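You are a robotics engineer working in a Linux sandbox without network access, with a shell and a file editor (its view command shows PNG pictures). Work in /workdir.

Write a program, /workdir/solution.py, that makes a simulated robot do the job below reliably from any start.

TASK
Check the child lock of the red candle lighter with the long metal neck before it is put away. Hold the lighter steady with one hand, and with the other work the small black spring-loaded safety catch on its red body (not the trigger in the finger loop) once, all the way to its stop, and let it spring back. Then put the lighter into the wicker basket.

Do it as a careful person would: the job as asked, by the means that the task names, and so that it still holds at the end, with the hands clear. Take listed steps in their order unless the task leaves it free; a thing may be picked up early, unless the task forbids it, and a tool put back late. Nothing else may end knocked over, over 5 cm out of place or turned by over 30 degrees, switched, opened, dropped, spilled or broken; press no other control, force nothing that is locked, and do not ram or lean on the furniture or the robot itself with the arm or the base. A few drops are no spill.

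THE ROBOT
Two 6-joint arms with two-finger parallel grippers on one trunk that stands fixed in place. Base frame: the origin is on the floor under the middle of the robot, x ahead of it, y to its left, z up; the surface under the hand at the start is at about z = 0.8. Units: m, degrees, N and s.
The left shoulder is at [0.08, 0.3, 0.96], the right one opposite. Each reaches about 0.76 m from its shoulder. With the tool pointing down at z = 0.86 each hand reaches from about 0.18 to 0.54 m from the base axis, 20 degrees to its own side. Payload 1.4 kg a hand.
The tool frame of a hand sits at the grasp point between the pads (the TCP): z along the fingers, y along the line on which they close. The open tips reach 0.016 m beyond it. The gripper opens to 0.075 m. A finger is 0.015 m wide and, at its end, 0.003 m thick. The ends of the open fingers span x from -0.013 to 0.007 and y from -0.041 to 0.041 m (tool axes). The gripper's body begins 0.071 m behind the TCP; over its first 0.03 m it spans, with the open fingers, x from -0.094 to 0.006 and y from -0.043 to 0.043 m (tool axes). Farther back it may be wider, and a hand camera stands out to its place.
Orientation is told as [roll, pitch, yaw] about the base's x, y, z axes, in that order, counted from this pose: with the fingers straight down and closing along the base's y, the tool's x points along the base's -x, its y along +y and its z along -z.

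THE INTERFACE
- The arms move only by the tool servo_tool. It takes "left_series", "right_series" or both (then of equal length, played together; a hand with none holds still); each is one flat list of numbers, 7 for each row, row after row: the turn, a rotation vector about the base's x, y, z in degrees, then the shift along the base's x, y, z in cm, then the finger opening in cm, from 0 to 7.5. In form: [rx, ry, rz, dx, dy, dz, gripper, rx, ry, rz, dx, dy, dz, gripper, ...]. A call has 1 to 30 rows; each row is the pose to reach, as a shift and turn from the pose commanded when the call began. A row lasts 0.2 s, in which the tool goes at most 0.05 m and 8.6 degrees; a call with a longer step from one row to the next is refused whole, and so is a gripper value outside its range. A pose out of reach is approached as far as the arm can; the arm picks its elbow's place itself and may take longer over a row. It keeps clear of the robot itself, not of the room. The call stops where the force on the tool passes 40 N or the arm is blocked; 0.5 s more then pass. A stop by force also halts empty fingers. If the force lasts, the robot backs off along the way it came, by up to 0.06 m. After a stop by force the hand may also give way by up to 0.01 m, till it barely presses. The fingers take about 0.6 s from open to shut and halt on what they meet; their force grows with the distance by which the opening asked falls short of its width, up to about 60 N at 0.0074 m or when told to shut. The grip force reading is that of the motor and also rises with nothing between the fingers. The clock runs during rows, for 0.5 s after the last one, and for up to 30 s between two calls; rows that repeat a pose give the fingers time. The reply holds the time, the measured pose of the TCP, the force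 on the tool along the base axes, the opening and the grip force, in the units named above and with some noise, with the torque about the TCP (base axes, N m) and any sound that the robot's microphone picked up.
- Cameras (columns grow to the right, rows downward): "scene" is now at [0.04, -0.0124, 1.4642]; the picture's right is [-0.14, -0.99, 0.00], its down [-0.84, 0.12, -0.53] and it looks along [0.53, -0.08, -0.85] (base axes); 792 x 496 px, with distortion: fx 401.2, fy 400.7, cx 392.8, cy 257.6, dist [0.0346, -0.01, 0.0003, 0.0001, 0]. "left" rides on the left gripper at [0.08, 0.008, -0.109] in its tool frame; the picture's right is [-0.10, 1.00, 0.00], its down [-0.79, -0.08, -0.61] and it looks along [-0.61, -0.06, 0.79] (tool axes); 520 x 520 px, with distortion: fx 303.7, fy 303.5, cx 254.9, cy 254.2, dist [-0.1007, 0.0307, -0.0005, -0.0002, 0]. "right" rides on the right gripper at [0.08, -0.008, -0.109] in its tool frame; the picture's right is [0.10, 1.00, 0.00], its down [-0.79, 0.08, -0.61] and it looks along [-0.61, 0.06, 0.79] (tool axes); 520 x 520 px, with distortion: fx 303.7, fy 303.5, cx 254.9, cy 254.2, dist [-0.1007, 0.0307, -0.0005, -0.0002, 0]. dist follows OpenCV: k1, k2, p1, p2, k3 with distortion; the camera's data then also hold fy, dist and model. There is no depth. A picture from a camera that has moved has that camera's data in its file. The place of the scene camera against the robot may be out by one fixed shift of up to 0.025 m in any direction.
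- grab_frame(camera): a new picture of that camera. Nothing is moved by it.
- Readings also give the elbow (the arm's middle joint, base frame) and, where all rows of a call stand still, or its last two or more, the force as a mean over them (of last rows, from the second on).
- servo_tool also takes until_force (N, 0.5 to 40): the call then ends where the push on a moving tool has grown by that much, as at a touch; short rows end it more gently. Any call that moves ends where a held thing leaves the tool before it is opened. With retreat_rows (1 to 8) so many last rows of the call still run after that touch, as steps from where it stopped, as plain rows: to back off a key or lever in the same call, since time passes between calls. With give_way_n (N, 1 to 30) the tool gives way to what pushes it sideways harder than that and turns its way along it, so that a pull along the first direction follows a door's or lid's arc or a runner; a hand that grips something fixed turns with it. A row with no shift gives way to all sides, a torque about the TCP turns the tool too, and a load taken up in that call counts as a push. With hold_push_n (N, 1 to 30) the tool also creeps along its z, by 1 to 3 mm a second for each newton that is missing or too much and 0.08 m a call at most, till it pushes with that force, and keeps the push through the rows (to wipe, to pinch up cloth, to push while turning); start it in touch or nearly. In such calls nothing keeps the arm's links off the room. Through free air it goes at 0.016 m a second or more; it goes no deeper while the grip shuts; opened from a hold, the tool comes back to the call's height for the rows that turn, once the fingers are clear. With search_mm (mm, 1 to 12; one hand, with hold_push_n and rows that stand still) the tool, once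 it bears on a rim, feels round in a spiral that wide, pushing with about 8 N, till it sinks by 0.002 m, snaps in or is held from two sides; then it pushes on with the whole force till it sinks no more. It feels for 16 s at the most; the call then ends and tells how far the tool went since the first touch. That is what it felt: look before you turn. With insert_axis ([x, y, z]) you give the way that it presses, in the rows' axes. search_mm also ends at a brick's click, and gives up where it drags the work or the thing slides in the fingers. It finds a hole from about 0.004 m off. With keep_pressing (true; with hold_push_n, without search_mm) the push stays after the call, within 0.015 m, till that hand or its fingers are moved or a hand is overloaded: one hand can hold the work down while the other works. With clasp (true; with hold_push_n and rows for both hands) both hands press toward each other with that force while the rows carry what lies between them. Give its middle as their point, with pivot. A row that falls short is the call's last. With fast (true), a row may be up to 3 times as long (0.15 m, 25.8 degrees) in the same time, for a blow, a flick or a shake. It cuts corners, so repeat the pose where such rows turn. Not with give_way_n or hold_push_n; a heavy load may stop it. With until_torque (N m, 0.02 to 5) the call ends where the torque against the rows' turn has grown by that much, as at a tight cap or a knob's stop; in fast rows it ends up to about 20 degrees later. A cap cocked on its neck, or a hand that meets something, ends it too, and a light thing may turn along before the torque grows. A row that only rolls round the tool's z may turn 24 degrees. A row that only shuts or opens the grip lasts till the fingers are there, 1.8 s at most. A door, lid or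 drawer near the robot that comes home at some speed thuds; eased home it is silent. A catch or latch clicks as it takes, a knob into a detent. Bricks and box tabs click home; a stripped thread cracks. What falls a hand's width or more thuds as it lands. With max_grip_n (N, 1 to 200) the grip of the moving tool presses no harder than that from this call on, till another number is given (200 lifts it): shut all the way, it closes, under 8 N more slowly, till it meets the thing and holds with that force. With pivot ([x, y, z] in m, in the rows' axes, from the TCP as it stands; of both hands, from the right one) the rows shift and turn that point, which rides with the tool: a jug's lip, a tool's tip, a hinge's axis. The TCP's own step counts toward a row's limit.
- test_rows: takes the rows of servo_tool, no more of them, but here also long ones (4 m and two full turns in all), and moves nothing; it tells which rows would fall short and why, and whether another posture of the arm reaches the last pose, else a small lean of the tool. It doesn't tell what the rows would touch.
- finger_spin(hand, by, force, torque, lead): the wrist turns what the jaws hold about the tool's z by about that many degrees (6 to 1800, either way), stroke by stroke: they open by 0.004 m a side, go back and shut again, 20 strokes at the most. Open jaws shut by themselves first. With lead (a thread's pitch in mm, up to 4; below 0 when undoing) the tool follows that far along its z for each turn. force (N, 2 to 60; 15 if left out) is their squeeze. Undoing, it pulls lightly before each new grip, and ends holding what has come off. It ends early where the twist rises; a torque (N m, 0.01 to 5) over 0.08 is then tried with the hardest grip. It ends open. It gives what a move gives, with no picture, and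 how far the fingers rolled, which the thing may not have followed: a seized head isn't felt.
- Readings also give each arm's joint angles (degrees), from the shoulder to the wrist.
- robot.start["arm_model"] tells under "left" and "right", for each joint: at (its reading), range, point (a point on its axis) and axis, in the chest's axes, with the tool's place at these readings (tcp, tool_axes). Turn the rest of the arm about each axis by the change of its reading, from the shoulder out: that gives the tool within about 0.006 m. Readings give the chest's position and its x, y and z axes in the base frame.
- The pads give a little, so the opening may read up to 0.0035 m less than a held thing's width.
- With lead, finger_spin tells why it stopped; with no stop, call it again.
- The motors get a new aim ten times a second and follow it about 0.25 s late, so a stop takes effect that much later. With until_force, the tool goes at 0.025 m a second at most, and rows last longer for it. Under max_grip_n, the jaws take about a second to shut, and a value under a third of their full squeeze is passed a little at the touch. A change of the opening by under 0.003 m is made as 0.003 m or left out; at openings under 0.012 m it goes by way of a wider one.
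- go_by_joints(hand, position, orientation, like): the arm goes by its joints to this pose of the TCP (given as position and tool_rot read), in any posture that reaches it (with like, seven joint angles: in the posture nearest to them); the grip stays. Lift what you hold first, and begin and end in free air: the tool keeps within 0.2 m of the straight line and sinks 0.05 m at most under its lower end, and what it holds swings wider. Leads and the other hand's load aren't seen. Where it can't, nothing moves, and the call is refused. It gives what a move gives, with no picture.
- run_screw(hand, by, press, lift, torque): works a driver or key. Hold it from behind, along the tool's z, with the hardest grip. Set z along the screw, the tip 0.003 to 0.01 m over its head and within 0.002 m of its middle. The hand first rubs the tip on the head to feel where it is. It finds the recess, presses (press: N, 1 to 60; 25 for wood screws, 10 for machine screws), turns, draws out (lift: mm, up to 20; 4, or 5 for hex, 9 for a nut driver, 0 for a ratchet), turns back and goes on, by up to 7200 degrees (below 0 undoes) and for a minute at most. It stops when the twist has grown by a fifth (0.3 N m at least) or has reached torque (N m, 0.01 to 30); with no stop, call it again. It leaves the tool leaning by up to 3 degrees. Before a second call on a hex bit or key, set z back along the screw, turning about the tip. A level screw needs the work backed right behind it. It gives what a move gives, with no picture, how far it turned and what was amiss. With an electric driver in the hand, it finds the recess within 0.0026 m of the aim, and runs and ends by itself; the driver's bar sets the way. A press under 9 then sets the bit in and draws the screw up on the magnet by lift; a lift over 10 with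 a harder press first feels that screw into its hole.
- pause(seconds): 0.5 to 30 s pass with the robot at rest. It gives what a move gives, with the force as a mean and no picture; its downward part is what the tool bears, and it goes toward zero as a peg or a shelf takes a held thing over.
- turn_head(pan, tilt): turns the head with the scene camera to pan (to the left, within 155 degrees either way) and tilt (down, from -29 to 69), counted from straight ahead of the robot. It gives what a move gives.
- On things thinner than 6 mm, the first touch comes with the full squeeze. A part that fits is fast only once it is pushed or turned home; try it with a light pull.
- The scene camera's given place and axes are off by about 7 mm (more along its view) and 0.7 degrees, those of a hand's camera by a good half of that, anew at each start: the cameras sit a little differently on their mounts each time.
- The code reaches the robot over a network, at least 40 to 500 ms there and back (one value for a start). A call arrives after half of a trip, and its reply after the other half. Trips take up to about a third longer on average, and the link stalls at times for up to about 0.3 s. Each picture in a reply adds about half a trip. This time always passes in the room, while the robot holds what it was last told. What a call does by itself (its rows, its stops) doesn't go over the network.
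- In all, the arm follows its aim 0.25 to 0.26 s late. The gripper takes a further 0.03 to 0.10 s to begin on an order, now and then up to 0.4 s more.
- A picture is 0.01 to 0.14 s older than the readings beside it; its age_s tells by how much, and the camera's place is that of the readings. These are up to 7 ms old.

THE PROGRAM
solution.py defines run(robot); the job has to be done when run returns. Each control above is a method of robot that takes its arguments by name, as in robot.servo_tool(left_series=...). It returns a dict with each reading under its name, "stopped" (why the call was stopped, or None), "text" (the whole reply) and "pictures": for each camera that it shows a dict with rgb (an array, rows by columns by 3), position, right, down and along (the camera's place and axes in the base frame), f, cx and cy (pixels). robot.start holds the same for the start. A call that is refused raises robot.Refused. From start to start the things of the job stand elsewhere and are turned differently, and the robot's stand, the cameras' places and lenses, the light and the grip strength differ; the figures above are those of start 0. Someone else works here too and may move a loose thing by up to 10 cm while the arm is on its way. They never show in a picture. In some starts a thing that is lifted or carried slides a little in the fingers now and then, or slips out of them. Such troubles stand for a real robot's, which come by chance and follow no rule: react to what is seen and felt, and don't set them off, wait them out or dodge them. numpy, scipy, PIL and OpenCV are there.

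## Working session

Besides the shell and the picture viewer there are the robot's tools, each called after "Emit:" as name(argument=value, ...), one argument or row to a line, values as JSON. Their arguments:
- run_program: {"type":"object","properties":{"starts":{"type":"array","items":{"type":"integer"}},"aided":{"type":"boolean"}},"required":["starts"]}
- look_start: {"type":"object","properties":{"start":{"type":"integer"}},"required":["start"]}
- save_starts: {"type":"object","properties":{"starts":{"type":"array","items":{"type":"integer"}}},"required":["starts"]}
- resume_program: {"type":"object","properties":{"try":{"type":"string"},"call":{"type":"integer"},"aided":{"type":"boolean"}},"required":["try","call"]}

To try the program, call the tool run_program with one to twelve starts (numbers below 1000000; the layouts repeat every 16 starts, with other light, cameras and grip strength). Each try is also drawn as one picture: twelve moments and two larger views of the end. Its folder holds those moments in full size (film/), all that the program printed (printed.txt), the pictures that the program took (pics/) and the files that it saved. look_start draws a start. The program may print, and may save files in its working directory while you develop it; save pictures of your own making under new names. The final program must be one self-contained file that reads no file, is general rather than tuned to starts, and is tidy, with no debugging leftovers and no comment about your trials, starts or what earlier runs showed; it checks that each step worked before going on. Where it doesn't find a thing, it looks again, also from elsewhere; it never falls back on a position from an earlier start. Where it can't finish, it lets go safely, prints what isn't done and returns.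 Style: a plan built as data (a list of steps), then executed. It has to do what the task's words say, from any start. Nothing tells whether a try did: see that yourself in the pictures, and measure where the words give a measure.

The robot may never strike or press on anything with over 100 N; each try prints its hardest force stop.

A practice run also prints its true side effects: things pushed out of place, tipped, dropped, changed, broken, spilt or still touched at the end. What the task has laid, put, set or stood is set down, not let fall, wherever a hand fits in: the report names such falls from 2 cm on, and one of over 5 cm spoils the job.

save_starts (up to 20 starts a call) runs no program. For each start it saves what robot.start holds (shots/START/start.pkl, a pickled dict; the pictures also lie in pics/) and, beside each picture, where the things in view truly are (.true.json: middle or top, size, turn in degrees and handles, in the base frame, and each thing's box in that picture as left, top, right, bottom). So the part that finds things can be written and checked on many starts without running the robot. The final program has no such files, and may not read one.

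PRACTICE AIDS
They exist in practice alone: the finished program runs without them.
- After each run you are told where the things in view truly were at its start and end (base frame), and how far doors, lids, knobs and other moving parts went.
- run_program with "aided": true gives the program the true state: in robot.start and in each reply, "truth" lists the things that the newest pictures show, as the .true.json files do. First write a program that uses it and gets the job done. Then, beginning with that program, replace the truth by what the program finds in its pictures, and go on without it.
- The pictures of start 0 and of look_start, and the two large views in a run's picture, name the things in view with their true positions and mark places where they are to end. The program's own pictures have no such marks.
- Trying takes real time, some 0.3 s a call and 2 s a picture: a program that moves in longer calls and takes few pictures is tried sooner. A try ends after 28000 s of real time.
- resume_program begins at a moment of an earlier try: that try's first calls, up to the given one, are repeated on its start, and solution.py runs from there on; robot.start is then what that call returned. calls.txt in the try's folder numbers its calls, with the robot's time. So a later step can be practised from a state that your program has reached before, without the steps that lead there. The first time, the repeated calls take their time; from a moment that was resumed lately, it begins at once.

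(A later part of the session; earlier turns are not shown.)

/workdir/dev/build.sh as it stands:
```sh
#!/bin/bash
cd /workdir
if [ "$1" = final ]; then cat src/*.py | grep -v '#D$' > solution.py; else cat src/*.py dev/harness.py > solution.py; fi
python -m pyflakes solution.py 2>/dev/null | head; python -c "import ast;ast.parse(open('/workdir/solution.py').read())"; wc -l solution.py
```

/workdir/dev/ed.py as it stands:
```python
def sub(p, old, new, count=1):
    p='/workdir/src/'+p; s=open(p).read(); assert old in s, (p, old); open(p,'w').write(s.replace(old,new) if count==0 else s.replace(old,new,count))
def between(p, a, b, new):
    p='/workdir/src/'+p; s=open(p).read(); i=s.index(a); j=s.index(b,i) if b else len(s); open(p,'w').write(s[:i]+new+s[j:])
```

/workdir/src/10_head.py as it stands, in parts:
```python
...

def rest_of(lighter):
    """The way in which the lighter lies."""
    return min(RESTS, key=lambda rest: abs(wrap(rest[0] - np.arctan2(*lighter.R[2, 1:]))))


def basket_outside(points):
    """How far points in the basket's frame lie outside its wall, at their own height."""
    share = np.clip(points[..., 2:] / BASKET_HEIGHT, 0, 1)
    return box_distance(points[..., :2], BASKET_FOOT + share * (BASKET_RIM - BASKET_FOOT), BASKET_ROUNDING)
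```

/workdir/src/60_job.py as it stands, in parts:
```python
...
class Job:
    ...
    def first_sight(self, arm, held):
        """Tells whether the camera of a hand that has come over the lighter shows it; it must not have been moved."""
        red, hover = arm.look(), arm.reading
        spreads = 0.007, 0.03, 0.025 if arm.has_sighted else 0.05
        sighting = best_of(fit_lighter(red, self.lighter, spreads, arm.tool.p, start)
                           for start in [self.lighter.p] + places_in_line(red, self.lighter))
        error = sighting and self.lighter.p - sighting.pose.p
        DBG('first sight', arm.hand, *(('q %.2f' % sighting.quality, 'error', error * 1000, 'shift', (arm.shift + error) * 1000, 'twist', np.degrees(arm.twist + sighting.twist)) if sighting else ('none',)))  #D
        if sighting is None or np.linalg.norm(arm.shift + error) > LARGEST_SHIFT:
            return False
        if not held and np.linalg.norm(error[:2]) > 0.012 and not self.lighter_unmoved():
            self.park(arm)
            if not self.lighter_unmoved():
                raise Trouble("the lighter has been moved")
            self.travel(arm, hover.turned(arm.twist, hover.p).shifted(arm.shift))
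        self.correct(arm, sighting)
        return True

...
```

```bash
cd /workdir && dev/build.sh final && python dev/lint.py; grep -nE "DBG|#D|pickle|open\(|truth" solution.py; awk 'length>120' solution.py | wc -l; md5sum solution.py
```

```text
1525 solution.py
unused top {'run', 'rest_of'}
undefined top start
undefined top x
undefined top y
undefined top yaw
undefined top along
undefined top roll
unused attrs set()
unused methods set()
['# Cross-sections of a finger: tool z, the least tool x, and the thickness.', "# The lighter's frame: origin where the neck leaves the body, x along the neck, z up, the loop at -y.", "# The ways in which it can lie, as its roll about the neck and the neck's height; the first has the catch on top.", "# Half length and half width of the basket's outside at the rim and at the foot.", '# ---------------------------------------------------------------- geometry', '# ---------------------------------------------------------------- vision', '# ---------------------------------------------------------------- the arms and the room they need', '# ---------------------------------------------------------------- grasps and ways', '# The steadying hand takes the neck near its tip and leans away, which leaves the other one room at the catch.', "# Points of the lighter that belong over the table: the body's end, its middle of weight and the neck's held part.", '# For each facing, rows of a pitch and the stretch of the neck that may be taken at it: nearer to the body the', "# fingers would meet it, and farther from it the camera wouldn't see it.", '# ---------------------------------------------------------------- moving', '# ---------------------------------------------------------------- the job', "# How far an arm's readings and the scene camera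 may disagree about a place.", "# The fingers' gap from the back of the catch to the front of the body, with the catch at its stop.", '# ---- looking', '# ---- moving', '# ---- checking the child lock', '# ---- putting it away', '# ---- after trouble', '# ---------------------------------------------------------------- the plan']
0
f603ffa404fe081bddc7fdbef88feb71  solution.py
```

Emit:
run_program(
  starts=[320,321,322,323,324,325,326,327,328,329,330,331],
)

```text
start 320: the program ran to its end; ended at 95 s after 53 calls; force stops 0; side effects: none; picture: runs/034_start320/film.png
truly, at the start (base frame, m): candle lighter middle [0.341, 0.056, 0.81], turned 101.0 degrees; lighter safety button middle [0.337, 0.006, 0.823], slid to -0.0 (shut 0.0, open 0.012); wicker basket middle [0.67, 0.03, 0.865], turned 90.0 degrees; candle snuffer middle [0.452, -0.4, 0.824], turned 0.0 degrees; sponge middle [0.62, -0.32, 0.816]; first table drawer middle [0.504, 0.417, 0.682], slid to 0.0 (shut 0.0, open 0.34); stylus middle [0.643, 0.42, 0.805], turned 8.0 degrees; drinking glass middle [0.6, -0.5, 0.855], turned 0.0 degrees; lighter trigger middle [0.36, 0.009, 0.81], slid to -0.0 (shut 0.0, open 0.008); third table drawer middle [0.504, -0.527, 0.682], slid to 0.0 (shut 0.0, open 0.34); second table drawer middle [0.504, -0.055, 0.682], slid to 0.0 (shut 0.0, open 0.34); lid middle [0.63, 0.6, 0.848], turned -80.0 degrees; clay mask jar middle [0.63, 0.6, 0.825], turned -80.0 degrees; screw-top bubble bath bottle middle [0.79, -0.27, 0.891], turned -90.0 degrees; makeup brush middle [0.69, 0.515, 0.816], turned 4.0 degrees; lid middle [0.79, -0.27, 0.978], turned -90.0 degrees
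truly, at the end (base frame, m): candle lighter middle [0.679, 0.025, 0.818], turned -81.0 degrees; lighter safety button middle [0.685, 0.076, 0.831], slid to -0.0 (shut 0.0, open 0.012); wicker basket middle [0.67, 0.03, 0.865], turned 90.0 degrees; candle snuffer middle [0.452, -0.4, 0.824], turned 0.0 degrees; sponge middle [0.62, -0.32, 0.816]; first table drawer middle [0.504, 0.417, 0.682], slid to 0.0 (shut 0.0, open 0.34); drinking glass middle [0.6, -0.5, 0.855], turned 0.0 degrees; stylus middle [0.643, 0.42, 0.805], turned 8.0 degrees; third table drawer middle [0.504, -0.527, 0.682], slid to 0.0 (shut 0.0, open 0.34); second table drawer middle [0.504, -0.055, 0.682], slid to 0.0 (shut 0.0, open 0.34); lighter trigger middle [0.662, 0.074, 0.818], slid to -0.0 (shut 0.0, open 0.008); makeup brush middle [0.69, 0.515, 0.816], turned 4.0 degrees
truly, parts that move: lighter safety button slides from 0 (shut) to 12 (open) mm: -0 at the start, -0 to 12 on the way, -0 at the end; first table drawer slides from 0 (shut) to 340 (open) mm: 0 at the start, 0 to 0 on the way, 0 at the end; lighter trigger slides from 0 (shut) to 8 (open) mm: -0 at the start, -0 to -0 on the way, -0 at the end; third table drawer slides from 0 (shut) to 340 (open) mm: 0 at the start, 0 to 0 on the way, 0 at the end; second table drawer slides from 0 (shut) to 340 (open) mm: 0 at the start, 0 to 0 on the way, 0 at the end
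Done.

start 321: the program ran to its end; ended at 110 s after 76 calls; force stops 0; side effects: none; picture: runs/034_start321/film.png
truly, at the start (base frame, m): candle lighter middle [0.382, -0.088, 0.81], turned -115.0 degrees; lighter safety button middle [0.415, -0.049, 0.823], slid to -0.0 (shut 0.0, open 0.012); wicker basket middle [0.67, -0.02, 0.865], turned 90.0 degrees; candle snuffer middle [0.452, -0.45, 0.824], turned 0.0 degrees; first table drawer middle [0.504, 0.367, 0.682], slid to 0.0 (shut 0.0, open 0.34); sponge middle [0.62, -0.37, 0.816]; stylus middle [0.643, 0.37, 0.805], turned 8.0 degrees; lighter trigger middle [0.395, -0.038, 0.81], slid to -0.0 (shut 0.0, open 0.008); second table drawer middle [0.504, -0.105, 0.682], slid to 0.0 (shut 0.0, open 0.34); drinking glass middle [0.6, -0.55, 0.855], turned 0.0 degrees; lid middle [0.63, 0.55, 0.848], turned -80.0 degrees; clay mask jar middle [0.63, 0.55, 0.825], turned -80.0 degrees; third table drawer middle [0.504, -0.577, 0.682], slid to 0.0 (shut 0.0, open 0.34); screw-top bubble bath bottle middle [0.79, -0.32, 0.891], turned -90.0 degrees; lid middle [0.79, -0.32, 0.978], turned -90.0 degrees
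truly, at the end (base frame, m): candle lighter middle [0.7, -0.018, 0.818], turned -97.0 degrees; lighter safety button middle [0.719, 0.028, 0.831], slid to -0.0 (shut 0.0, open 0.012); wicker basket middle [0.67, -0.02, 0.865], turned 90.0 degrees; candle snuffer middle [0.452, -0.45, 0.824], turned 0.0 degrees; first table drawer middle [0.504, 0.367, 0.682], slid to 0.0 (shut 0.0, open 0.34); sponge middle [0.62, -0.37, 0.816]; stylus middle [0.643, 0.37, 0.805], turned 8.0 degrees; drinking glass middle [0.6, -0.55, 0.855], turned 0.0 degrees; second table drawer middle [0.504, -0.105, 0.682], slid to 0.0 (shut 0.0, open 0.34); lid middle [0.63, 0.55, 0.848], turned -80.0 degrees; clay mask jar middle [0.63, 0.55, 0.825], turned -80.0 degrees; third table drawer middle [0.504, -0.577, 0.682], slid to 0.0 (shut 0.0, open 0.34); makeup brush middle [0.69, 0.465, 0.816], turned 4.0 degrees
truly, parts that move: lighter safety button slides from 0 (shut) to 12 (open) mm: -0 at the start, -0 to 12 on the way, -0 at the end; first table drawer slides from 0 (shut) to 340 (open) mm: 0 at the start, 0 to 0 on the way, 0 at the end; lighter trigger slides from 0 (shut) to 8 (open) mm: -0 at the start, -0 to -0 on the way, -0 at the end; second table drawer slides from 0 (shut) to 340 (open) mm: 0 at the start, 0 to 0 on the way, 0 at the end; third table drawer slides from 0 (shut) to 340 (open) mm: 0 at the start, 0 to 0 on the way, 0 at the end
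Trouble in 'make room for both hands': the lighter has moved
Done.

start 322: the program ran to its end; ended at 112 s after 72 calls; force stops 0; side effects: none; picture: runs/034_start322/film.png
truly, at the start (base frame, m): candle lighter middle [0.363, -0.017, 0.81], turned 104.0 degrees; lighter safety button middle [0.361, -0.068, 0.823], slid to -0.0 (shut 0.0, open 0.012); wicker basket middle [0.57, -0.02, 0.865], turned 90.0 degrees; sponge middle [0.52, -0.37, 0.816]; candle snuffer middle [0.352, -0.45, 0.824], turned 0.0 degrees; stylus middle [0.543, 0.37, 0.805], turned 8.0 degrees; first table drawer middle [0.404, 0.367, 0.682], slid to 0.0 (shut 0.0, open 0.34); lighter trigger middle [0.383, -0.064, 0.81], slid to -0.0 (shut 0.0, open 0.008); drinking glass middle [0.5, -0.55, 0.855], turned 0.0 degrees; second table drawer middle [0.404, -0.105, 0.682], slid to 0.0 (shut 0.0, open 0.34); lid middle [0.53, 0.55, 0.848], turned -80.0 degrees; makeup brush middle [0.59, 0.465, 0.816], turned 4.0 degrees; clay mask jar middle [0.53, 0.55, 0.825], turned -80.0 degrees; screw-top bubble bath bottle middle [0.69, -0.32, 0.891], turned -90.0 degrees; lid middle [0.69, -0.32, 0.978], turned -90.0 degrees; third table drawer middle [0.404, -0.577, 0.682], slid to 0.0 (shut 0.0, open 0.34)
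truly, at the end (base frame, m): candle lighter middle [0.606, -0.022, 0.818], turned 93.0 degrees; lighter safety button middle [0.595, -0.072, 0.831], slid to -0.0 (shut 0.0, open 0.012); wicker basket middle [0.57, -0.02, 0.865], turned 90.0 degrees; candle snuffer middle [0.352, -0.45, 0.824], turned 0.0 degrees; sponge middle [0.52, -0.37, 0.816]; stylus middle [0.543, 0.37, 0.805], turned 8.0 degrees; first table drawer middle [0.404, 0.367, 0.682], slid to 0.0 (shut 0.0, open 0.34); drinking glass middle [0.5, -0.55, 0.855], turned 0.0 degrees; lid middle [0.53, 0.55, 0.848], turned -80.0 degrees; clay mask jar middle [0.53, 0.55, 0.825], turned -80.0 degrees; makeup brush middle [0.59, 0.465, 0.816], turned 4.0 degrees; second table drawer middle [0.404, -0.105, 0.682], slid to 0.0 (shut 0.0, open 0.34); lid middle [0.69, -0.32, 0.978], turned -90.0 degrees; third table drawer middle [0.404, -0.577, 0.682], slid to 0.0 (shut 0.0, open 0.34); screw-top bubble bath bottle middle [0.69, -0.32, 0.891], turned -90.0 degrees; lighter trigger middle [0.617, -0.072, 0.818], slid to -0.0 (shut 0.0, open 0.008)
truly, parts that move: lighter safety button slides from 0 (shut) to 12 (open) mm: -0 at the start, -0 to 12 on the way, -0 at the end; first table drawer slides from 0 (shut) to 340 (open) mm: 0 at the start, 0 to 0 on the way, 0 at the end; lighter trigger slides from 0 (shut) to 8 (open) mm: -0 at the start, -0 to -0 on the way, -0 at the end; second table drawer slides from 0 (shut) to 340 (open) mm: 0 at the start, 0 to 0 on the way, 0 at the end; third table drawer slides from 0 (shut) to 340 (open) mm: 0 at the start, 0 to 0 on the way, 0 at the end; towel warmer door turns from 0 (shut) to 110 (open) degrees: 0 at the start, 0 to 0 on the way, 0 at the end
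Done.

start 323: the program ran to its end; ended at 147 s after 77 calls; force stops 0; side effects: none; picture: runs/034_start323/film.png
truly, at the start (base frame, m): candle lighter middle [0.313, -0.056, 0.81], turned 94.0 degrees; lighter safety button middle [0.303, -0.106, 0.823], slid to -0.0 (shut 0.0, open 0.012); wicker basket middle [0.57, -0.07, 0.865], turned 90.0 degrees; stylus middle [0.543, 0.32, 0.805], turned 8.0 degrees; first table drawer middle [0.404, 0.317, 0.682], slid to 0.0 (shut 0.0, open 0.34); lighter trigger middle [0.325, -0.106, 0.81], slid to -0.0 (shut 0.0, open 0.008); candle snuffer middle [0.352, -0.5, 0.824], turned 0.0 degrees; lid middle [0.53, 0.5, 0.848], turned -80.0 degrees; clay mask jar middle [0.53, 0.5, 0.825], turned -80.0 degrees; sponge middle [0.52, -0.42, 0.816]; makeup brush middle [0.59, 0.415, 0.816], turned 4.0 degrees; second table drawer middle [0.404, -0.155, 0.682], slid to 0.0 (shut 0.0, open 0.34); drinking glass middle [0.5, -0.6, 0.855], turned 0.0 degrees; screw-top bubble bath bottle middle [0.69, -0.37, 0.891], turned -90.0 degrees; third table drawer middle [0.404, -0.627, 0.682], slid to 0.0 (shut 0.0, open 0.34); candle lid middle [0.75, 0.13, 0.806], turned 0.0 degrees
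truly, at the end (base frame, m): candle lighter middle [0.587, -0.071, 0.818], turned 93.0 degrees; lighter safety button middle [0.576, -0.121, 0.831], slid to -0.0 (shut 0.0, open 0.012); wicker basket middle [0.57, -0.07, 0.865], turned 90.0 degrees; candle snuffer middle [0.352, -0.5, 0.824], turned 0.0 degrees; sponge middle [0.52, -0.42, 0.816]; stylus middle [0.543, 0.32, 0.805], turned 8.0 degrees; first table drawer middle [0.404, 0.317, 0.682], slid to 0.0 (shut 0.0, open 0.34); second table drawer middle [0.404, -0.155, 0.682], slid to 0.0 (shut 0.0, open 0.34); makeup brush middle [0.59, 0.415, 0.816], turned 4.0 degrees; drinking glass middle [0.5, -0.6, 0.855], turned 0.0 degrees; lighter trigger middle [0.598, -0.121, 0.818], slid to -0.0 (shut 0.0, open 0.008); lid middle [0.69, -0.37, 0.978], turned -90.0 degrees; screw-top bubble bath bottle middle [0.69, -0.37, 0.891], turned -90.0 degrees; third table drawer middle [0.404, -0.627, 0.682], slid to 0.0 (shut 0.0, open 0.34)
truly, parts that move: lighter safety button slides from 0 (shut) to 12 (open) mm: -0 at the start, -0 to 12 on the way, -0 at the end; first table drawer slides from 0 (shut) to 340 (open) mm: 0 at the start, 0 to 0 on the way, 0 at the end; lighter trigger slides from 0 (shut) to 8 (open) mm: -0 at the start, -0 to -0 on the way, -0 at the end; second table drawer slides from 0 (shut) to 340 (open) mm: 0 at the start, 0 to 0 on the way, 0 at the end; third table drawer slides from 0 (shut) to 340 (open) mm: 0 at the start, 0 to 0 on the way, 0 at the end
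Trouble in 'pick the lighter up': the lighter has slipped out of the fingers
Trouble in 'carry it over the basket': the lighter has slipped out of the fingers
Done.

start 324: the program ran to its end; ended at 118 s after 76 calls; force stops 0; side effects: none; picture: runs/034_start324/film.png
truly, at the start (base frame, m): candle lighter middle [0.329, -0.053, 0.81], turned -153.0 degrees; lighter safety button middle [0.379, -0.042, 0.823], slid to -0.0 (shut 0.0, open 0.012); wicker basket middle [0.594, -0.089, 0.865], turned -88.0 degrees; first table drawer middle [0.454, 0.317, 0.682], slid to 0.0 (shut 0.0, open 0.34); stylus middle [0.593, 0.32, 0.805], turned 8.0 degrees; candle snuffer middle [0.402, -0.5, 0.824], turned 0.0 degrees; lid middle [0.58, 0.5, 0.848], turned -80.0 degrees; clay mask jar middle [0.58, 0.5, 0.825], turned -80.0 degrees; second table drawer middle [0.454, -0.155, 0.682], slid to 0.0 (shut 0.0, open 0.34); lighter trigger middle [0.37, -0.021, 0.81], slid to -0.0 (shut 0.0, open 0.008); sponge middle [0.57, -0.42, 0.816]; makeup brush middle [0.64, 0.415, 0.816], turned 4.0 degrees; drinking glass middle [0.55, -0.6, 0.855], turned 0.0 degrees; third table drawer middle [0.454, -0.627, 0.682], slid to 0.0 (shut 0.0, open 0.34); screw-top bubble bath bottle middle [0.74, -0.37, 0.891], turned -90.0 degrees; candle lid middle [0.8, 0.13, 0.806], turned 0.0 degrees
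truly, at the end (base frame, m): candle lighter middle [0.583, -0.089, 0.818], turned -88.0 degrees; lighter safety button middle [0.595, -0.04, 0.831], slid to -0.0 (shut 0.0, open 0.012); wicker basket middle [0.594, -0.089, 0.865], turned -88.0 degrees; candle snuffer middle [0.402, -0.5, 0.824], turned 0.0 degrees; first table drawer middle [0.454, 0.317, 0.682], slid to 0.0 (shut 0.0, open 0.34); sponge middle [0.57, -0.42, 0.816]; stylus middle [0.593, 0.32, 0.805], turned 8.0 degrees; lid middle [0.58, 0.5, 0.848], turned -80.0 degrees; second table drawer middle [0.454, -0.155, 0.682], slid to 0.0 (shut 0.0, open 0.34); drinking glass middle [0.55, -0.6, 0.855], turned 0.0 degrees; makeup brush middle [0.64, 0.415, 0.816], turned 4.0 degrees; lighter trigger middle [0.572, -0.039, 0.818], slid to -0.0 (shut 0.0, open 0.008); third table drawer middle [0.454, -0.627, 0.682], slid to 0.0 (shut 0.0, open 0.34); lid middle [0.74, -0.37, 0.978], turned -90.0 degrees; screw-top bubble bath bottle middle [0.74, -0.37, 0.891], turned -90.0 degrees
truly, parts that move: lighter safety button slides from 0 (shut) to 12 (open) mm: -0 at the start, -0 to 12 on the way, -0 at the end; first table drawer slides from 0 (shut) to 340 (open) mm: 0 at the start, 0 to 0 on the way, 0 at the end; second table drawer slides from 0 (shut) to 340 (open) mm: 0 at the start, 0 to 0 on the way, 0 at the end; lighter trigger slides from 0 (shut) to 8 (open) mm: -0 at the start, -0 to -0 on the way, -0 at the end; third table drawer slides from 0 (shut) to 340 (open) mm: 0 at the start, 0 to 0 on the way, 0 at the end
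Trouble in 'make room for both hands': the lighter has been moved
Done.

start 325: the program ran to its end; ended at 98 s after 60 calls; force stops 0; side effects: none; picture: runs/034_start325/film.png
truly, at the start (base frame, m): candle lighter middle [0.409, -0.017, 0.81], turned 91.0 degrees; lighter safety button middle [0.397, -0.066, 0.823], slid to -0.0 (shut 0.0, open 0.012); wicker basket middle [0.59, -0.006, 0.865], turned 92.0 degrees; candle snuffer middle [0.402, -0.45, 0.824], turned 0.0 degrees; sponge middle [0.57, -0.37, 0.816]; first table drawer middle [0.454, 0.367, 0.682], slid to 0.0 (shut 0.0, open 0.34); stylus middle [0.593, 0.37, 0.805], turned 8.0 degrees; lighter trigger middle [0.419, -0.067, 0.81], slid to -0.0 (shut 0.0, open 0.008); second table drawer middle [0.454, -0.105, 0.682], slid to 0.0 (shut 0.0, open 0.34); drinking glass middle [0.55, -0.55, 0.855], turned 0.0 degrees; lid middle [0.58, 0.55, 0.848], turned -80.0 degrees; clay mask jar middle [0.58, 0.55, 0.825], turned -80.0 degrees; screw-top bubble bath bottle middle [0.74, -0.32, 0.891], turned -90.0 degrees; third table drawer middle [0.454, -0.577, 0.682], slid to 0.0 (shut 0.0, open 0.34); lid middle [0.74, -0.32, 0.978], turned -90.0 degrees; candle lid middle [0.8, 0.18, 0.806], turned 0.0 degrees
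truly, at the end (base frame, m): candle lighter middle [0.645, -0.006, 0.818], turned 98.0 degrees; lighter safety button middle [0.639, -0.056, 0.831], slid to -0.0 (shut 0.0, open 0.012); wicker basket middle [0.59, -0.006, 0.865], turned 91.0 degrees; candle snuffer middle [0.402, -0.45, 0.824], turned 0.0 degrees; sponge middle [0.57, -0.37, 0.816]; first table drawer middle [0.454, 0.367, 0.682], slid to 0.0 (shut 0.0, open 0.34); stylus middle [0.593, 0.37, 0.805], turned 8.0 degrees; drinking glass middle [0.55, -0.55, 0.855], turned 0.0 degrees; second table drawer middle [0.454, -0.105, 0.682], slid to 0.0 (shut 0.0, open 0.34); third table drawer middle [0.454, -0.577, 0.682], slid to 0.0 (shut 0.0, open 0.34); makeup brush middle [0.64, 0.465, 0.816], turned 4.0 degrees; lid middle [0.74, -0.32, 0.978], turned -90.0 degrees; screw-top bubble bath bottle middle [0.74, -0.32, 0.891], turned -90.0 degrees; lighter trigger middle [0.661, -0.055, 0.818], slid to -0.0 (shut 0.0, open 0.008)
truly, parts that move: lighter safety button slides from 0 (shut) to 12 (open) mm: -0 at the start, -0 to 12 on the way, -0 at the end; first table drawer slides from 0 (shut) to 340 (open) mm: 0 at the start, 0 to 0 on the way, 0 at the end; lighter trigger slides from 0 (shut) to 8 (open) mm: -0 at the start, -0 to -0 on the way, -0 at the end; second table drawer slides from 0 (shut) to 340 (open) mm: 0 at the start, 0 to 0 on the way, 0 at the end; third table drawer slides from 0 (shut) to 340 (open) mm: 0 at the start, 0 to 0 on the way, 0 at the end
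Trouble in 'make room for both hands': the lighter has been moved
Done.

start 326: the program ran to its end; ended at 126 s after 80 calls; force stops 0; side effects: none; picture: runs/034_start326/film.png
truly, at the start (base frame, m): candle lighter middle [0.358, -0.074, 0.81], turned 76.0 degrees; lighter safety button middle [0.334, -0.119, 0.823], slid to -0.0 (shut 0.0, open 0.012); wicker basket middle [0.617, -0.044, 0.865], turned 93.0 degrees; candle snuffer middle [0.452, -0.45, 0.824], turned 0.0 degrees; lighter trigger middle [0.355, -0.125, 0.81], slid to -0.0 (shut 0.0, open 0.008); sponge middle [0.62, -0.37, 0.816]; first table drawer middle [0.504, 0.367, 0.682], slid to 0.0 (shut 0.0, open 0.34); stylus middle [0.643, 0.37, 0.805], turned 8.0 degrees; second table drawer middle [0.504, -0.105, 0.682], slid to 0.0 (shut 0.0, open 0.34); drinking glass middle [0.6, -0.55, 0.855], turned 0.0 degrees; lid middle [0.63, 0.55, 0.848], turned -80.0 degrees; clay mask jar middle [0.63, 0.55, 0.825], turned -80.0 degrees; third table drawer middle [0.504, -0.577, 0.682], slid to 0.0 (shut 0.0, open 0.34); screw-top bubble bath bottle middle [0.79, -0.32, 0.891], turned -90.0 degrees; lid middle [0.79, -0.32, 0.978], turned -90.0 degrees
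truly, at the end (base frame, m): candle lighter middle [0.664, -0.051, 0.818], turned 101.0 degrees; lighter safety button middle [0.66, -0.101, 0.831], slid to -0.0 (shut 0.0, open 0.012); wicker basket middle [0.617, -0.044, 0.865], turned 93.0 degrees; candle snuffer middle [0.452, -0.45, 0.824], turned 0.0 degrees; first table drawer middle [0.504, 0.367, 0.682], slid to 0.0 (shut 0.0, open 0.34); sponge middle [0.62, -0.37, 0.816]; stylus middle [0.643, 0.37, 0.805], turned 8.0 degrees; drinking glass middle [0.6, -0.55, 0.855], turned 0.0 degrees; second table drawer middle [0.504, -0.105, 0.682], slid to 0.0 (shut 0.0, open 0.34); third table drawer middle [0.504, -0.577, 0.682], slid to 0.0 (shut 0.0, open 0.34); makeup brush middle [0.69, 0.465, 0.816], turned 4.0 degrees; lighter trigger middle [0.682, -0.099, 0.818], slid to -0.0 (shut 0.0, open 0.008)
truly, parts that move: lighter safety button slides from 0 (shut) to 12 (open) mm: -0 at the start, -0 to 12 on the way, -0 at the end; lighter trigger slides from 0 (shut) to 8 (open) mm: -0 at the start, -0 to -0 on the way, -0 at the end; first table drawer slides from 0 (shut) to 340 (open) mm: 0 at the start, 0 to 0 on the way, 0 at the end; second table drawer slides from 0 (shut) to 340 (open) mm: 0 at the start, 0 to 0 on the way, 0 at the end; third table drawer slides from 0 (shut) to 340 (open) mm: 0 at the start, 0 to 0 on the way, 0 at the end
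Trouble in 'carry it over the basket': the lighter has slipped out of the fingers
Trouble in 'pick the lighter up': the lighter has slipped out of the fingers
Done.

start 327: the program ran to its end; ended at 109 s after 70 calls; force stops 0; side effects: none; picture: runs/034_start327/film.png
truly, at the start (base frame, m): candle lighter middle [0.311, 0.109, 0.81], turned -68.0 degrees; lighter safety button middle [0.305, 0.16, 0.823], slid to -0.0 (shut 0.0, open 0.012); wicker basket middle [0.62, -0.02, 0.865], turned 90.0 degrees; candle snuffer middle [0.402, -0.45, 0.824], turned 0.0 degrees; sponge middle [0.57, -0.37, 0.816]; lighter trigger middle [0.283, 0.153, 0.81], slid to -0.0 (shut 0.0, open 0.008); first table drawer middle [0.454, 0.367, 0.682], slid to 0.0 (shut 0.0, open 0.34); stylus middle [0.593, 0.37, 0.805], turned 8.0 degrees; second table drawer middle [0.454, -0.105, 0.682], slid to 0.0 (shut 0.0, open 0.34); drinking glass middle [0.55, -0.55, 0.855], turned 0.0 degrees; lid middle [0.58, 0.55, 0.848], turned -80.0 degrees; clay mask jar middle [0.58, 0.55, 0.825], turned -80.0 degrees; makeup brush middle [0.64, 0.465, 0.816], turned 4.0 degrees; screw-top bubble bath bottle middle [0.74, -0.32, 0.891], turned -90.0 degrees; third table drawer middle [0.454, -0.577, 0.682], slid to 0.0 (shut 0.0, open 0.34); lid middle [0.74, -0.32, 0.978], turned -90.0 degrees
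truly, at the end (base frame, m): candle lighter middle [0.665, -0.023, 0.818], turned 90.0 degrees; lighter safety button middle [0.651, -0.072, 0.831], slid to -0.0 (shut 0.0, open 0.012); wicker basket middle [0.62, -0.02, 0.865], turned 90.0 degrees; candle snuffer middle [0.402, -0.45, 0.824], turned 0.0 degrees; sponge middle [0.57, -0.37, 0.816]; first table drawer middle [0.454, 0.367, 0.682], slid to 0.0 (shut 0.0, open 0.34); stylus middle [0.593, 0.37, 0.805], turned 8.0 degrees; drinking glass middle [0.55, -0.55, 0.855], turned 0.0 degrees; second table drawer middle [0.454, -0.105, 0.682], slid to 0.0 (shut 0.0, open 0.34); third table drawer middle [0.454, -0.577, 0.682], slid to 0.0 (shut 0.0, open 0.34); makeup brush middle [0.64, 0.465, 0.816], turned 4.0 degrees; lid middle [0.74, -0.32, 0.978], turned -90.0 degrees; screw-top bubble bath bottle middle [0.74, -0.32, 0.891], turned -90.0 degrees; lighter trigger middle [0.673, -0.074, 0.818], slid to -0.0 (shut 0.0, open 0.008)
truly, parts that move: lighter safety button slides from 0 (shut) to 12 (open) mm: -0 at the start, -0 to 12 on the way, -0 at the end; lighter trigger slides from 0 (shut) to 8 (open) mm: -0 at the start, -0 to -0 on the way, -0 at the end; first table drawer slides from 0 (shut) to 340 (open) mm: 0 at the start, 0 to 0 on the way, 0 at the end; second table drawer slides from 0 (shut) to 340 (open) mm: 0 at the start, 0 to 0 on the way, 0 at the end; third table drawer slides from 0 (shut) to 340 (open) mm: 0 at the start, 0 to 0 on the way, 0 at the end
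Trouble in 'hold the lighter steady': the lighter isn't where it was last seen
Done.

start 328: the program ran to its end; ended at 139 s after 77 calls; force stops 0; side effects: none; picture: runs/034_start328/film.png
truly, at the start (base frame, m): candle lighter middle [0.352, 0.121, 0.81], turned 49.0 degrees; lighter safety button middle [0.31, 0.093, 0.823], slid to -0.0 (shut 0.0, open 0.012); wicker basket middle [0.6, 0.001, 0.865], turned 86.0 degrees; candle snuffer middle [0.402, -0.45, 0.824], turned 0.0 degrees; sponge middle [0.57, -0.37, 0.816]; first table drawer middle [0.454, 0.367, 0.682], slid to 0.0 (shut 0.0, open 0.34); stylus middle [0.593, 0.37, 0.805], turned 8.0 degrees; lighter trigger middle [0.326, 0.077, 0.81], slid to -0.0 (shut 0.0, open 0.008); second table drawer middle [0.454, -0.105, 0.682], slid to 0.0 (shut 0.0, open 0.34); drinking glass middle [0.55, -0.55, 0.855], turned 0.0 degrees; lid middle [0.58, 0.55, 0.848], turned -80.0 degrees; clay mask jar middle [0.58, 0.55, 0.825], turned -80.0 degrees; makeup brush middle [0.64, 0.465, 0.816], turned 4.0 degrees; screw-top bubble bath bottle middle [0.74, -0.32, 0.891], turned -90.0 degrees; third table drawer middle [0.454, -0.577, 0.682], slid to 0.0 (shut 0.0, open 0.34); lid middle [0.74, -0.32, 0.978], turned -90.0 degrees
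truly, at the end (base frame, m): candle lighter middle [0.634, -0.006, 0.818], turned 86.0 degrees; lighter safety button middle [0.617, -0.054, 0.831], slid to -0.0 (shut 0.0, open 0.012); wicker basket middle [0.6, 0.001, 0.865], turned 86.0 degrees; candle snuffer middle [0.402, -0.45, 0.824], turned 0.0 degrees; sponge middle [0.57, -0.37, 0.816]; first table drawer middle [0.454, 0.367, 0.682], slid to 0.0 (shut 0.0, open 0.34); stylus middle [0.593, 0.37, 0.805], turned 8.0 degrees; drinking glass middle [0.55, -0.55, 0.855], turned 0.0 degrees; second table drawer middle [0.454, -0.105, 0.682], slid to 0.0 (shut 0.0, open 0.34); third table drawer middle [0.454, -0.577, 0.682], slid to 0.0 (shut 0.0, open 0.34); makeup brush middle [0.64, 0.465, 0.816], turned 4.0 degrees; lid middle [0.74, -0.32, 0.978], turned -90.0 degrees; screw-top bubble bath bottle middle [0.74, -0.32, 0.891], turned -90.0 degrees; lighter trigger middle [0.639, -0.057, 0.818], slid to -0.0 (shut 0.0, open 0.008)
truly, parts that move: lighter safety button slides from 0 (shut) to 12 (open) mm: -0 at the start, -0 to 12 on the way, -0 at the end; first table drawer slides from 0 (shut) to 340 (open) mm: 0 at the start, 0 to 0 on the way, 0 at the end; lighter trigger slides from 0 (shut) to 8 (open) mm: -0 at the start, -0 to -0 on the way, -0 at the end; second table drawer slides from 0 (shut) to 340 (open) mm: 0 at the start, 0 to 0 on the way, 0 at the end; third table drawer slides from 0 (shut) to 340 (open) mm: 0 at the start, 0 to 0 on the way, 0 at the end
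Trouble in 'pick the lighter up': the lighter has slipped out of the fingers
Done.

start 329: the program ran to its end; ended at 129 s after 72 calls; force stops 0; side effects: none; picture: runs/034_start329/film.png
truly, at the start (base frame, m): candle lighter middle [0.329, 0.087, 0.81], turned -98.0 degrees; lighter safety button middle [0.349, 0.134, 0.823], slid to -0.0 (shut 0.0, open 0.012); wicker basket middle [0.575, -0.038, 0.865], turned -88.0 degrees; candle snuffer middle [0.402, -0.45, 0.824], turned 0.0 degrees; lighter trigger middle [0.328, 0.138, 0.81], slid to -0.0 (shut 0.0, open 0.008); sponge middle [0.57, -0.37, 0.816]; first table drawer middle [0.454, 0.367, 0.682], slid to 0.0 (shut 0.0, open 0.34); stylus middle [0.593, 0.37, 0.805], turned 8.0 degrees; second table drawer middle [0.454, -0.105, 0.682], slid to 0.0 (shut 0.0, open 0.34); drinking glass middle [0.55, -0.55, 0.855], turned 0.0 degrees; lid middle [0.58, 0.55, 0.848], turned -80.0 degrees; clay mask jar middle [0.58, 0.55, 0.825], turned -80.0 degrees; makeup brush middle [0.64, 0.465, 0.816], turned 4.0 degrees; screw-top bubble bath bottle middle [0.74, -0.32, 0.891], turned -90.0 degrees; third table drawer middle [0.454, -0.577, 0.682], slid to 0.0 (shut 0.0, open 0.34); lid middle [0.74, -0.32, 0.978], turned -90.0 degrees
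truly, at the end (base frame, m): candle lighter middle [0.576, -0.046, 0.818], turned -90.0 degrees; lighter safety button middle [0.589, 0.003, 0.831], slid to -0.0 (shut 0.0, open 0.012); wicker basket middle [0.575, -0.038, 0.865], turned -88.0 degrees; candle snuffer middle [0.402, -0.45, 0.824], turned 0.0 degrees; sponge middle [0.57, -0.37, 0.816]; first table drawer middle [0.454, 0.367, 0.682], slid to 0.0 (shut 0.0, open 0.34); stylus middle [0.593, 0.37, 0.805], turned 8.0 degrees; drinking glass middle [0.55, -0.55, 0.855], turned 0.0 degrees; second table drawer middle [0.454, -0.105, 0.682], slid to 0.0 (shut 0.0, open 0.34); third table drawer middle [0.454, -0.577, 0.682], slid to 0.0 (shut 0.0, open 0.34); makeup brush middle [0.64, 0.465, 0.816], turned 4.0 degrees; lid middle [0.74, -0.32, 0.978], turned -90.0 degrees; screw-top bubble bath bottle middle [0.74, -0.32, 0.891], turned -90.0 degrees; lighter trigger middle [0.567, 0.004, 0.818], slid to -0.0 (shut 0.0, open 0.008)
truly, parts that move: lighter safety button slides from 0 (shut) to 12 (open) mm: -0 at the start, -0 to 12 on the way, -0 at the end; lighter trigger slides from 0 (shut) to 8 (open) mm: -0 at the start, -0 to -0 on the way, -0 at the end; first table drawer slides from 0 (shut) to 340 (open) mm: 0 at the start, 0 to 0 on the way, 0 at the end; second table drawer slides from 0 (shut) to 340 (open) mm: 0 at the start, 0 to 0 on the way, 0 at the end; third table drawer slides from 0 (shut) to 340 (open) mm: 0 at the start, 0 to 0 on the way, 0 at the end
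Done.

start 330: the program ran to its end; ended at 89 s after 63 calls; force stops 0; side effects: none; picture: runs/034_start330/film.png
truly, at the start (base frame, m): candle lighter middle [0.376, -0.036, 0.81], turned 104.0 degrees; lighter safety button middle [0.374, -0.087, 0.823], slid to -0.0 (shut 0.0, open 0.012); wicker basket middle [0.62, -0.07, 0.865], turned 90.0 degrees; candle snuffer middle [0.402, -0.5, 0.824], turned 0.0 degrees; first table drawer middle [0.454, 0.317, 0.682], slid to 0.0 (shut 0.0, open 0.34); stylus middle [0.593, 0.32, 0.805], turned 8.0 degrees; sponge middle [0.57, -0.42, 0.816]; lighter trigger middle [0.396, -0.083, 0.81], slid to -0.0 (shut 0.0, open 0.008); second table drawer middle [0.454, -0.155, 0.682], slid to 0.0 (shut 0.0, open 0.34); lid middle [0.58, 0.5, 0.848], turned -80.0 degrees; clay mask jar middle [0.58, 0.5, 0.825], turned -80.0 degrees; makeup brush middle [0.64, 0.415, 0.816], turned 4.0 degrees; drinking glass middle [0.55, -0.6, 0.855], turned 0.0 degrees; screw-top bubble bath bottle middle [0.74, -0.37, 0.891], turned -90.0 degrees; lid middle [0.74, -0.37, 0.978], turned -90.0 degrees; third table drawer middle [0.454, -0.627, 0.682], slid to 0.0 (shut 0.0, open 0.34)
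truly, at the end (base frame, m): candle lighter middle [0.671, -0.075, 0.818], turned 98.0 degrees; lighter safety button middle [0.665, -0.125, 0.831], slid to -0.0 (shut 0.0, open 0.012); wicker basket middle [0.62, -0.07, 0.865], turned 90.0 degrees; candle snuffer middle [0.402, -0.5, 0.824], turned 0.0 degrees; first table drawer middle [0.454, 0.317, 0.682], slid to 0.0 (shut 0.0, open 0.34); sponge middle [0.57, -0.42, 0.816]; stylus middle [0.593, 0.32, 0.805], turned 8.0 degrees; lid middle [0.58, 0.5, 0.848], turned -80.0 degrees; second table drawer middle [0.454, -0.155, 0.682], slid to 0.0 (shut 0.0, open 0.34); drinking glass middle [0.55, -0.6, 0.855], turned 0.0 degrees; makeup brush middle [0.64, 0.415, 0.816], turned 4.0 degrees; third table drawer middle [0.454, -0.627, 0.682], slid to 0.0 (shut 0.0, open 0.34); lid middle [0.74, -0.37, 0.978], turned -90.0 degrees; screw-top bubble bath bottle middle [0.74, -0.37, 0.891], turned -90.0 degrees; lighter trigger middle [0.687, -0.124, 0.818], slid to -0.0 (shut 0.0, open 0.008)
truly, parts that move: lighter safety button slides from 0 (shut) to 12 (open) mm: -0 at the start, -0 to 12 on the way, -0 at the end; first table drawer slides from 0 (shut) to 340 (open) mm: 0 at the start, 0 to 0 on the way, 0 at the end; lighter trigger slides from 0 (shut) to 8 (open) mm: -0 at the start, -0 to -0 on the way, -0 at the end; second table drawer slides from 0 (shut) to 340 (open) mm: 0 at the start, 0 to 0 on the way, 0 at the end; third table drawer slides from 0 (shut) to 340 (open) mm: 0 at the start, 0 to 0 on the way, 0 at the end
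Trouble in 'hold the lighter steady': the lighter has been moved
Done.

start 331: the program ran to its end; ended at 86 s after 54 calls; force stops 0; side effects: none; picture: runs/034_start331/film.png
truly, at the start (base frame, m): candle lighter middle [0.279, 0.004, 0.81], turned -90.0 degrees; lighter safety button middle [0.292, 0.053, 0.823], slid to -0.0 (shut 0.0, open 0.012); wicker basket middle [0.611, -0.064, 0.865], turned -90.0 degrees; candle snuffer middle [0.402, -0.5, 0.824], turned 0.0 degrees; stylus middle [0.593, 0.32, 0.805], turned 8.0 degrees; first table drawer middle [0.454, 0.317, 0.682], slid to 0.0 (shut 0.0, open 0.34); sponge middle [0.57, -0.42, 0.816]; second table drawer middle [0.454, -0.155, 0.682], slid to 0.0 (shut 0.0, open 0.34); lid middle [0.58, 0.5, 0.848], turned -80.0 degrees; clay mask jar middle [0.58, 0.5, 0.825], turned -80.0 degrees; lighter trigger middle [0.27, 0.055, 0.81], slid to -0.0 (shut 0.0, open 0.008); makeup brush middle [0.64, 0.415, 0.816], turned 4.0 degrees; drinking glass middle [0.55, -0.6, 0.855], turned 0.0 degrees; screw-top bubble bath bottle middle [0.74, -0.37, 0.891], turned -90.0 degrees; lid middle [0.74, -0.37, 0.978], turned -90.0 degrees; third table drawer middle [0.454, -0.627, 0.682], slid to 0.0 (shut 0.0, open 0.34)
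truly, at the end (base frame, m): candle lighter middle [0.642, -0.067, 0.818], turned -87.0 degrees; lighter safety button middle [0.653, -0.018, 0.831], slid to -0.0 (shut 0.0, open 0.012); wicker basket middle [0.611, -0.064, 0.865], turned -90.0 degrees; candle snuffer middle [0.402, -0.5, 0.824], turned 0.0 degrees; first table drawer middle [0.454, 0.317, 0.682], slid to 0.0 (shut 0.0, open 0.34); sponge middle [0.57, -0.42, 0.816]; stylus middle [0.593, 0.32, 0.805], turned 8.0 degrees; lid middle [0.58, 0.5, 0.848], turned -80.0 degrees; second table drawer middle [0.454, -0.155, 0.682], slid to 0.0 (shut 0.0, open 0.34); drinking glass middle [0.55, -0.6, 0.855], turned 0.0 degrees; makeup brush middle [0.64, 0.415, 0.816], turned 4.0 degrees; third table drawer middle [0.454, -0.627, 0.682], slid to 0.0 (shut 0.0, open 0.34); lid middle [0.74, -0.37, 0.978], turned -90.0 degrees; screw-top bubble bath bottle middle [0.74, -0.37, 0.891], turned -90.0 degrees; lighter trigger middle [0.631, -0.017, 0.818], slid to -0.0 (shut 0.0, open 0.008)
truly, parts that move: lighter safety button slides from 0 (shut) to 12 (open) mm: -0 at the start, -0 to 12 on the way, -0 at the end; first table drawer slides from 0 (shut) to 340 (open) mm: 0 at the start, 0 to 0 on the way, 0 at the end; second table drawer slides from 0 (shut) to 340 (open) mm: 0 at the start, 0 to 0 on the way, 0 at the end; lighter trigger slides from 0 (shut) to 8 (open) mm: -0 at the start, -0 to -0 on the way, -0 at the end; third table drawer slides from 0 (shut) to 340 (open) mm: 0 at the start, 0 to 0 on the way, 0 at the end
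Done.
```

```bash
cd /workdir && python - <<'EOF'
exec(open('dev/ed.py').read())
between('10_head.py','def rest_of(','def basket_outside(','')
sub('60_job.py','''"""Tells whether the camera of a hand that has come over the lighter shows it; it must not have been moved."""''','''"""Whether the camera of a hand that has come over the lighter shows it; makes sure that it wasn't moved."""''')
EOF
cp solution.py /tmp/prev.py; dev/build.sh final && python dev/lint.py | head -1; diff /tmp/prev.py solution.py; awk 'length>120' solution.py | wc -l; md5sum solution.py
```

```text
1520 solution.py
unused top {'run'}
159,163d158
< def rest_of(lighter):
<     """The way in which the lighter lies."""
<     return min(RESTS, key=lambda rest: abs(wrap(rest[0] - np.arctan2(*lighter.R[2, 1:]))))
< 
< 
1159c1154
<         """Tells whether the camera of a hand that has come over the lighter shows it; it must not have been moved."""
---
>         """Whether the camera of a hand that has come over the lighter shows it; makes sure that it wasn't moved."""
0
89f288533ccbf66d2110e2f0b0ce4501  solution.py
```

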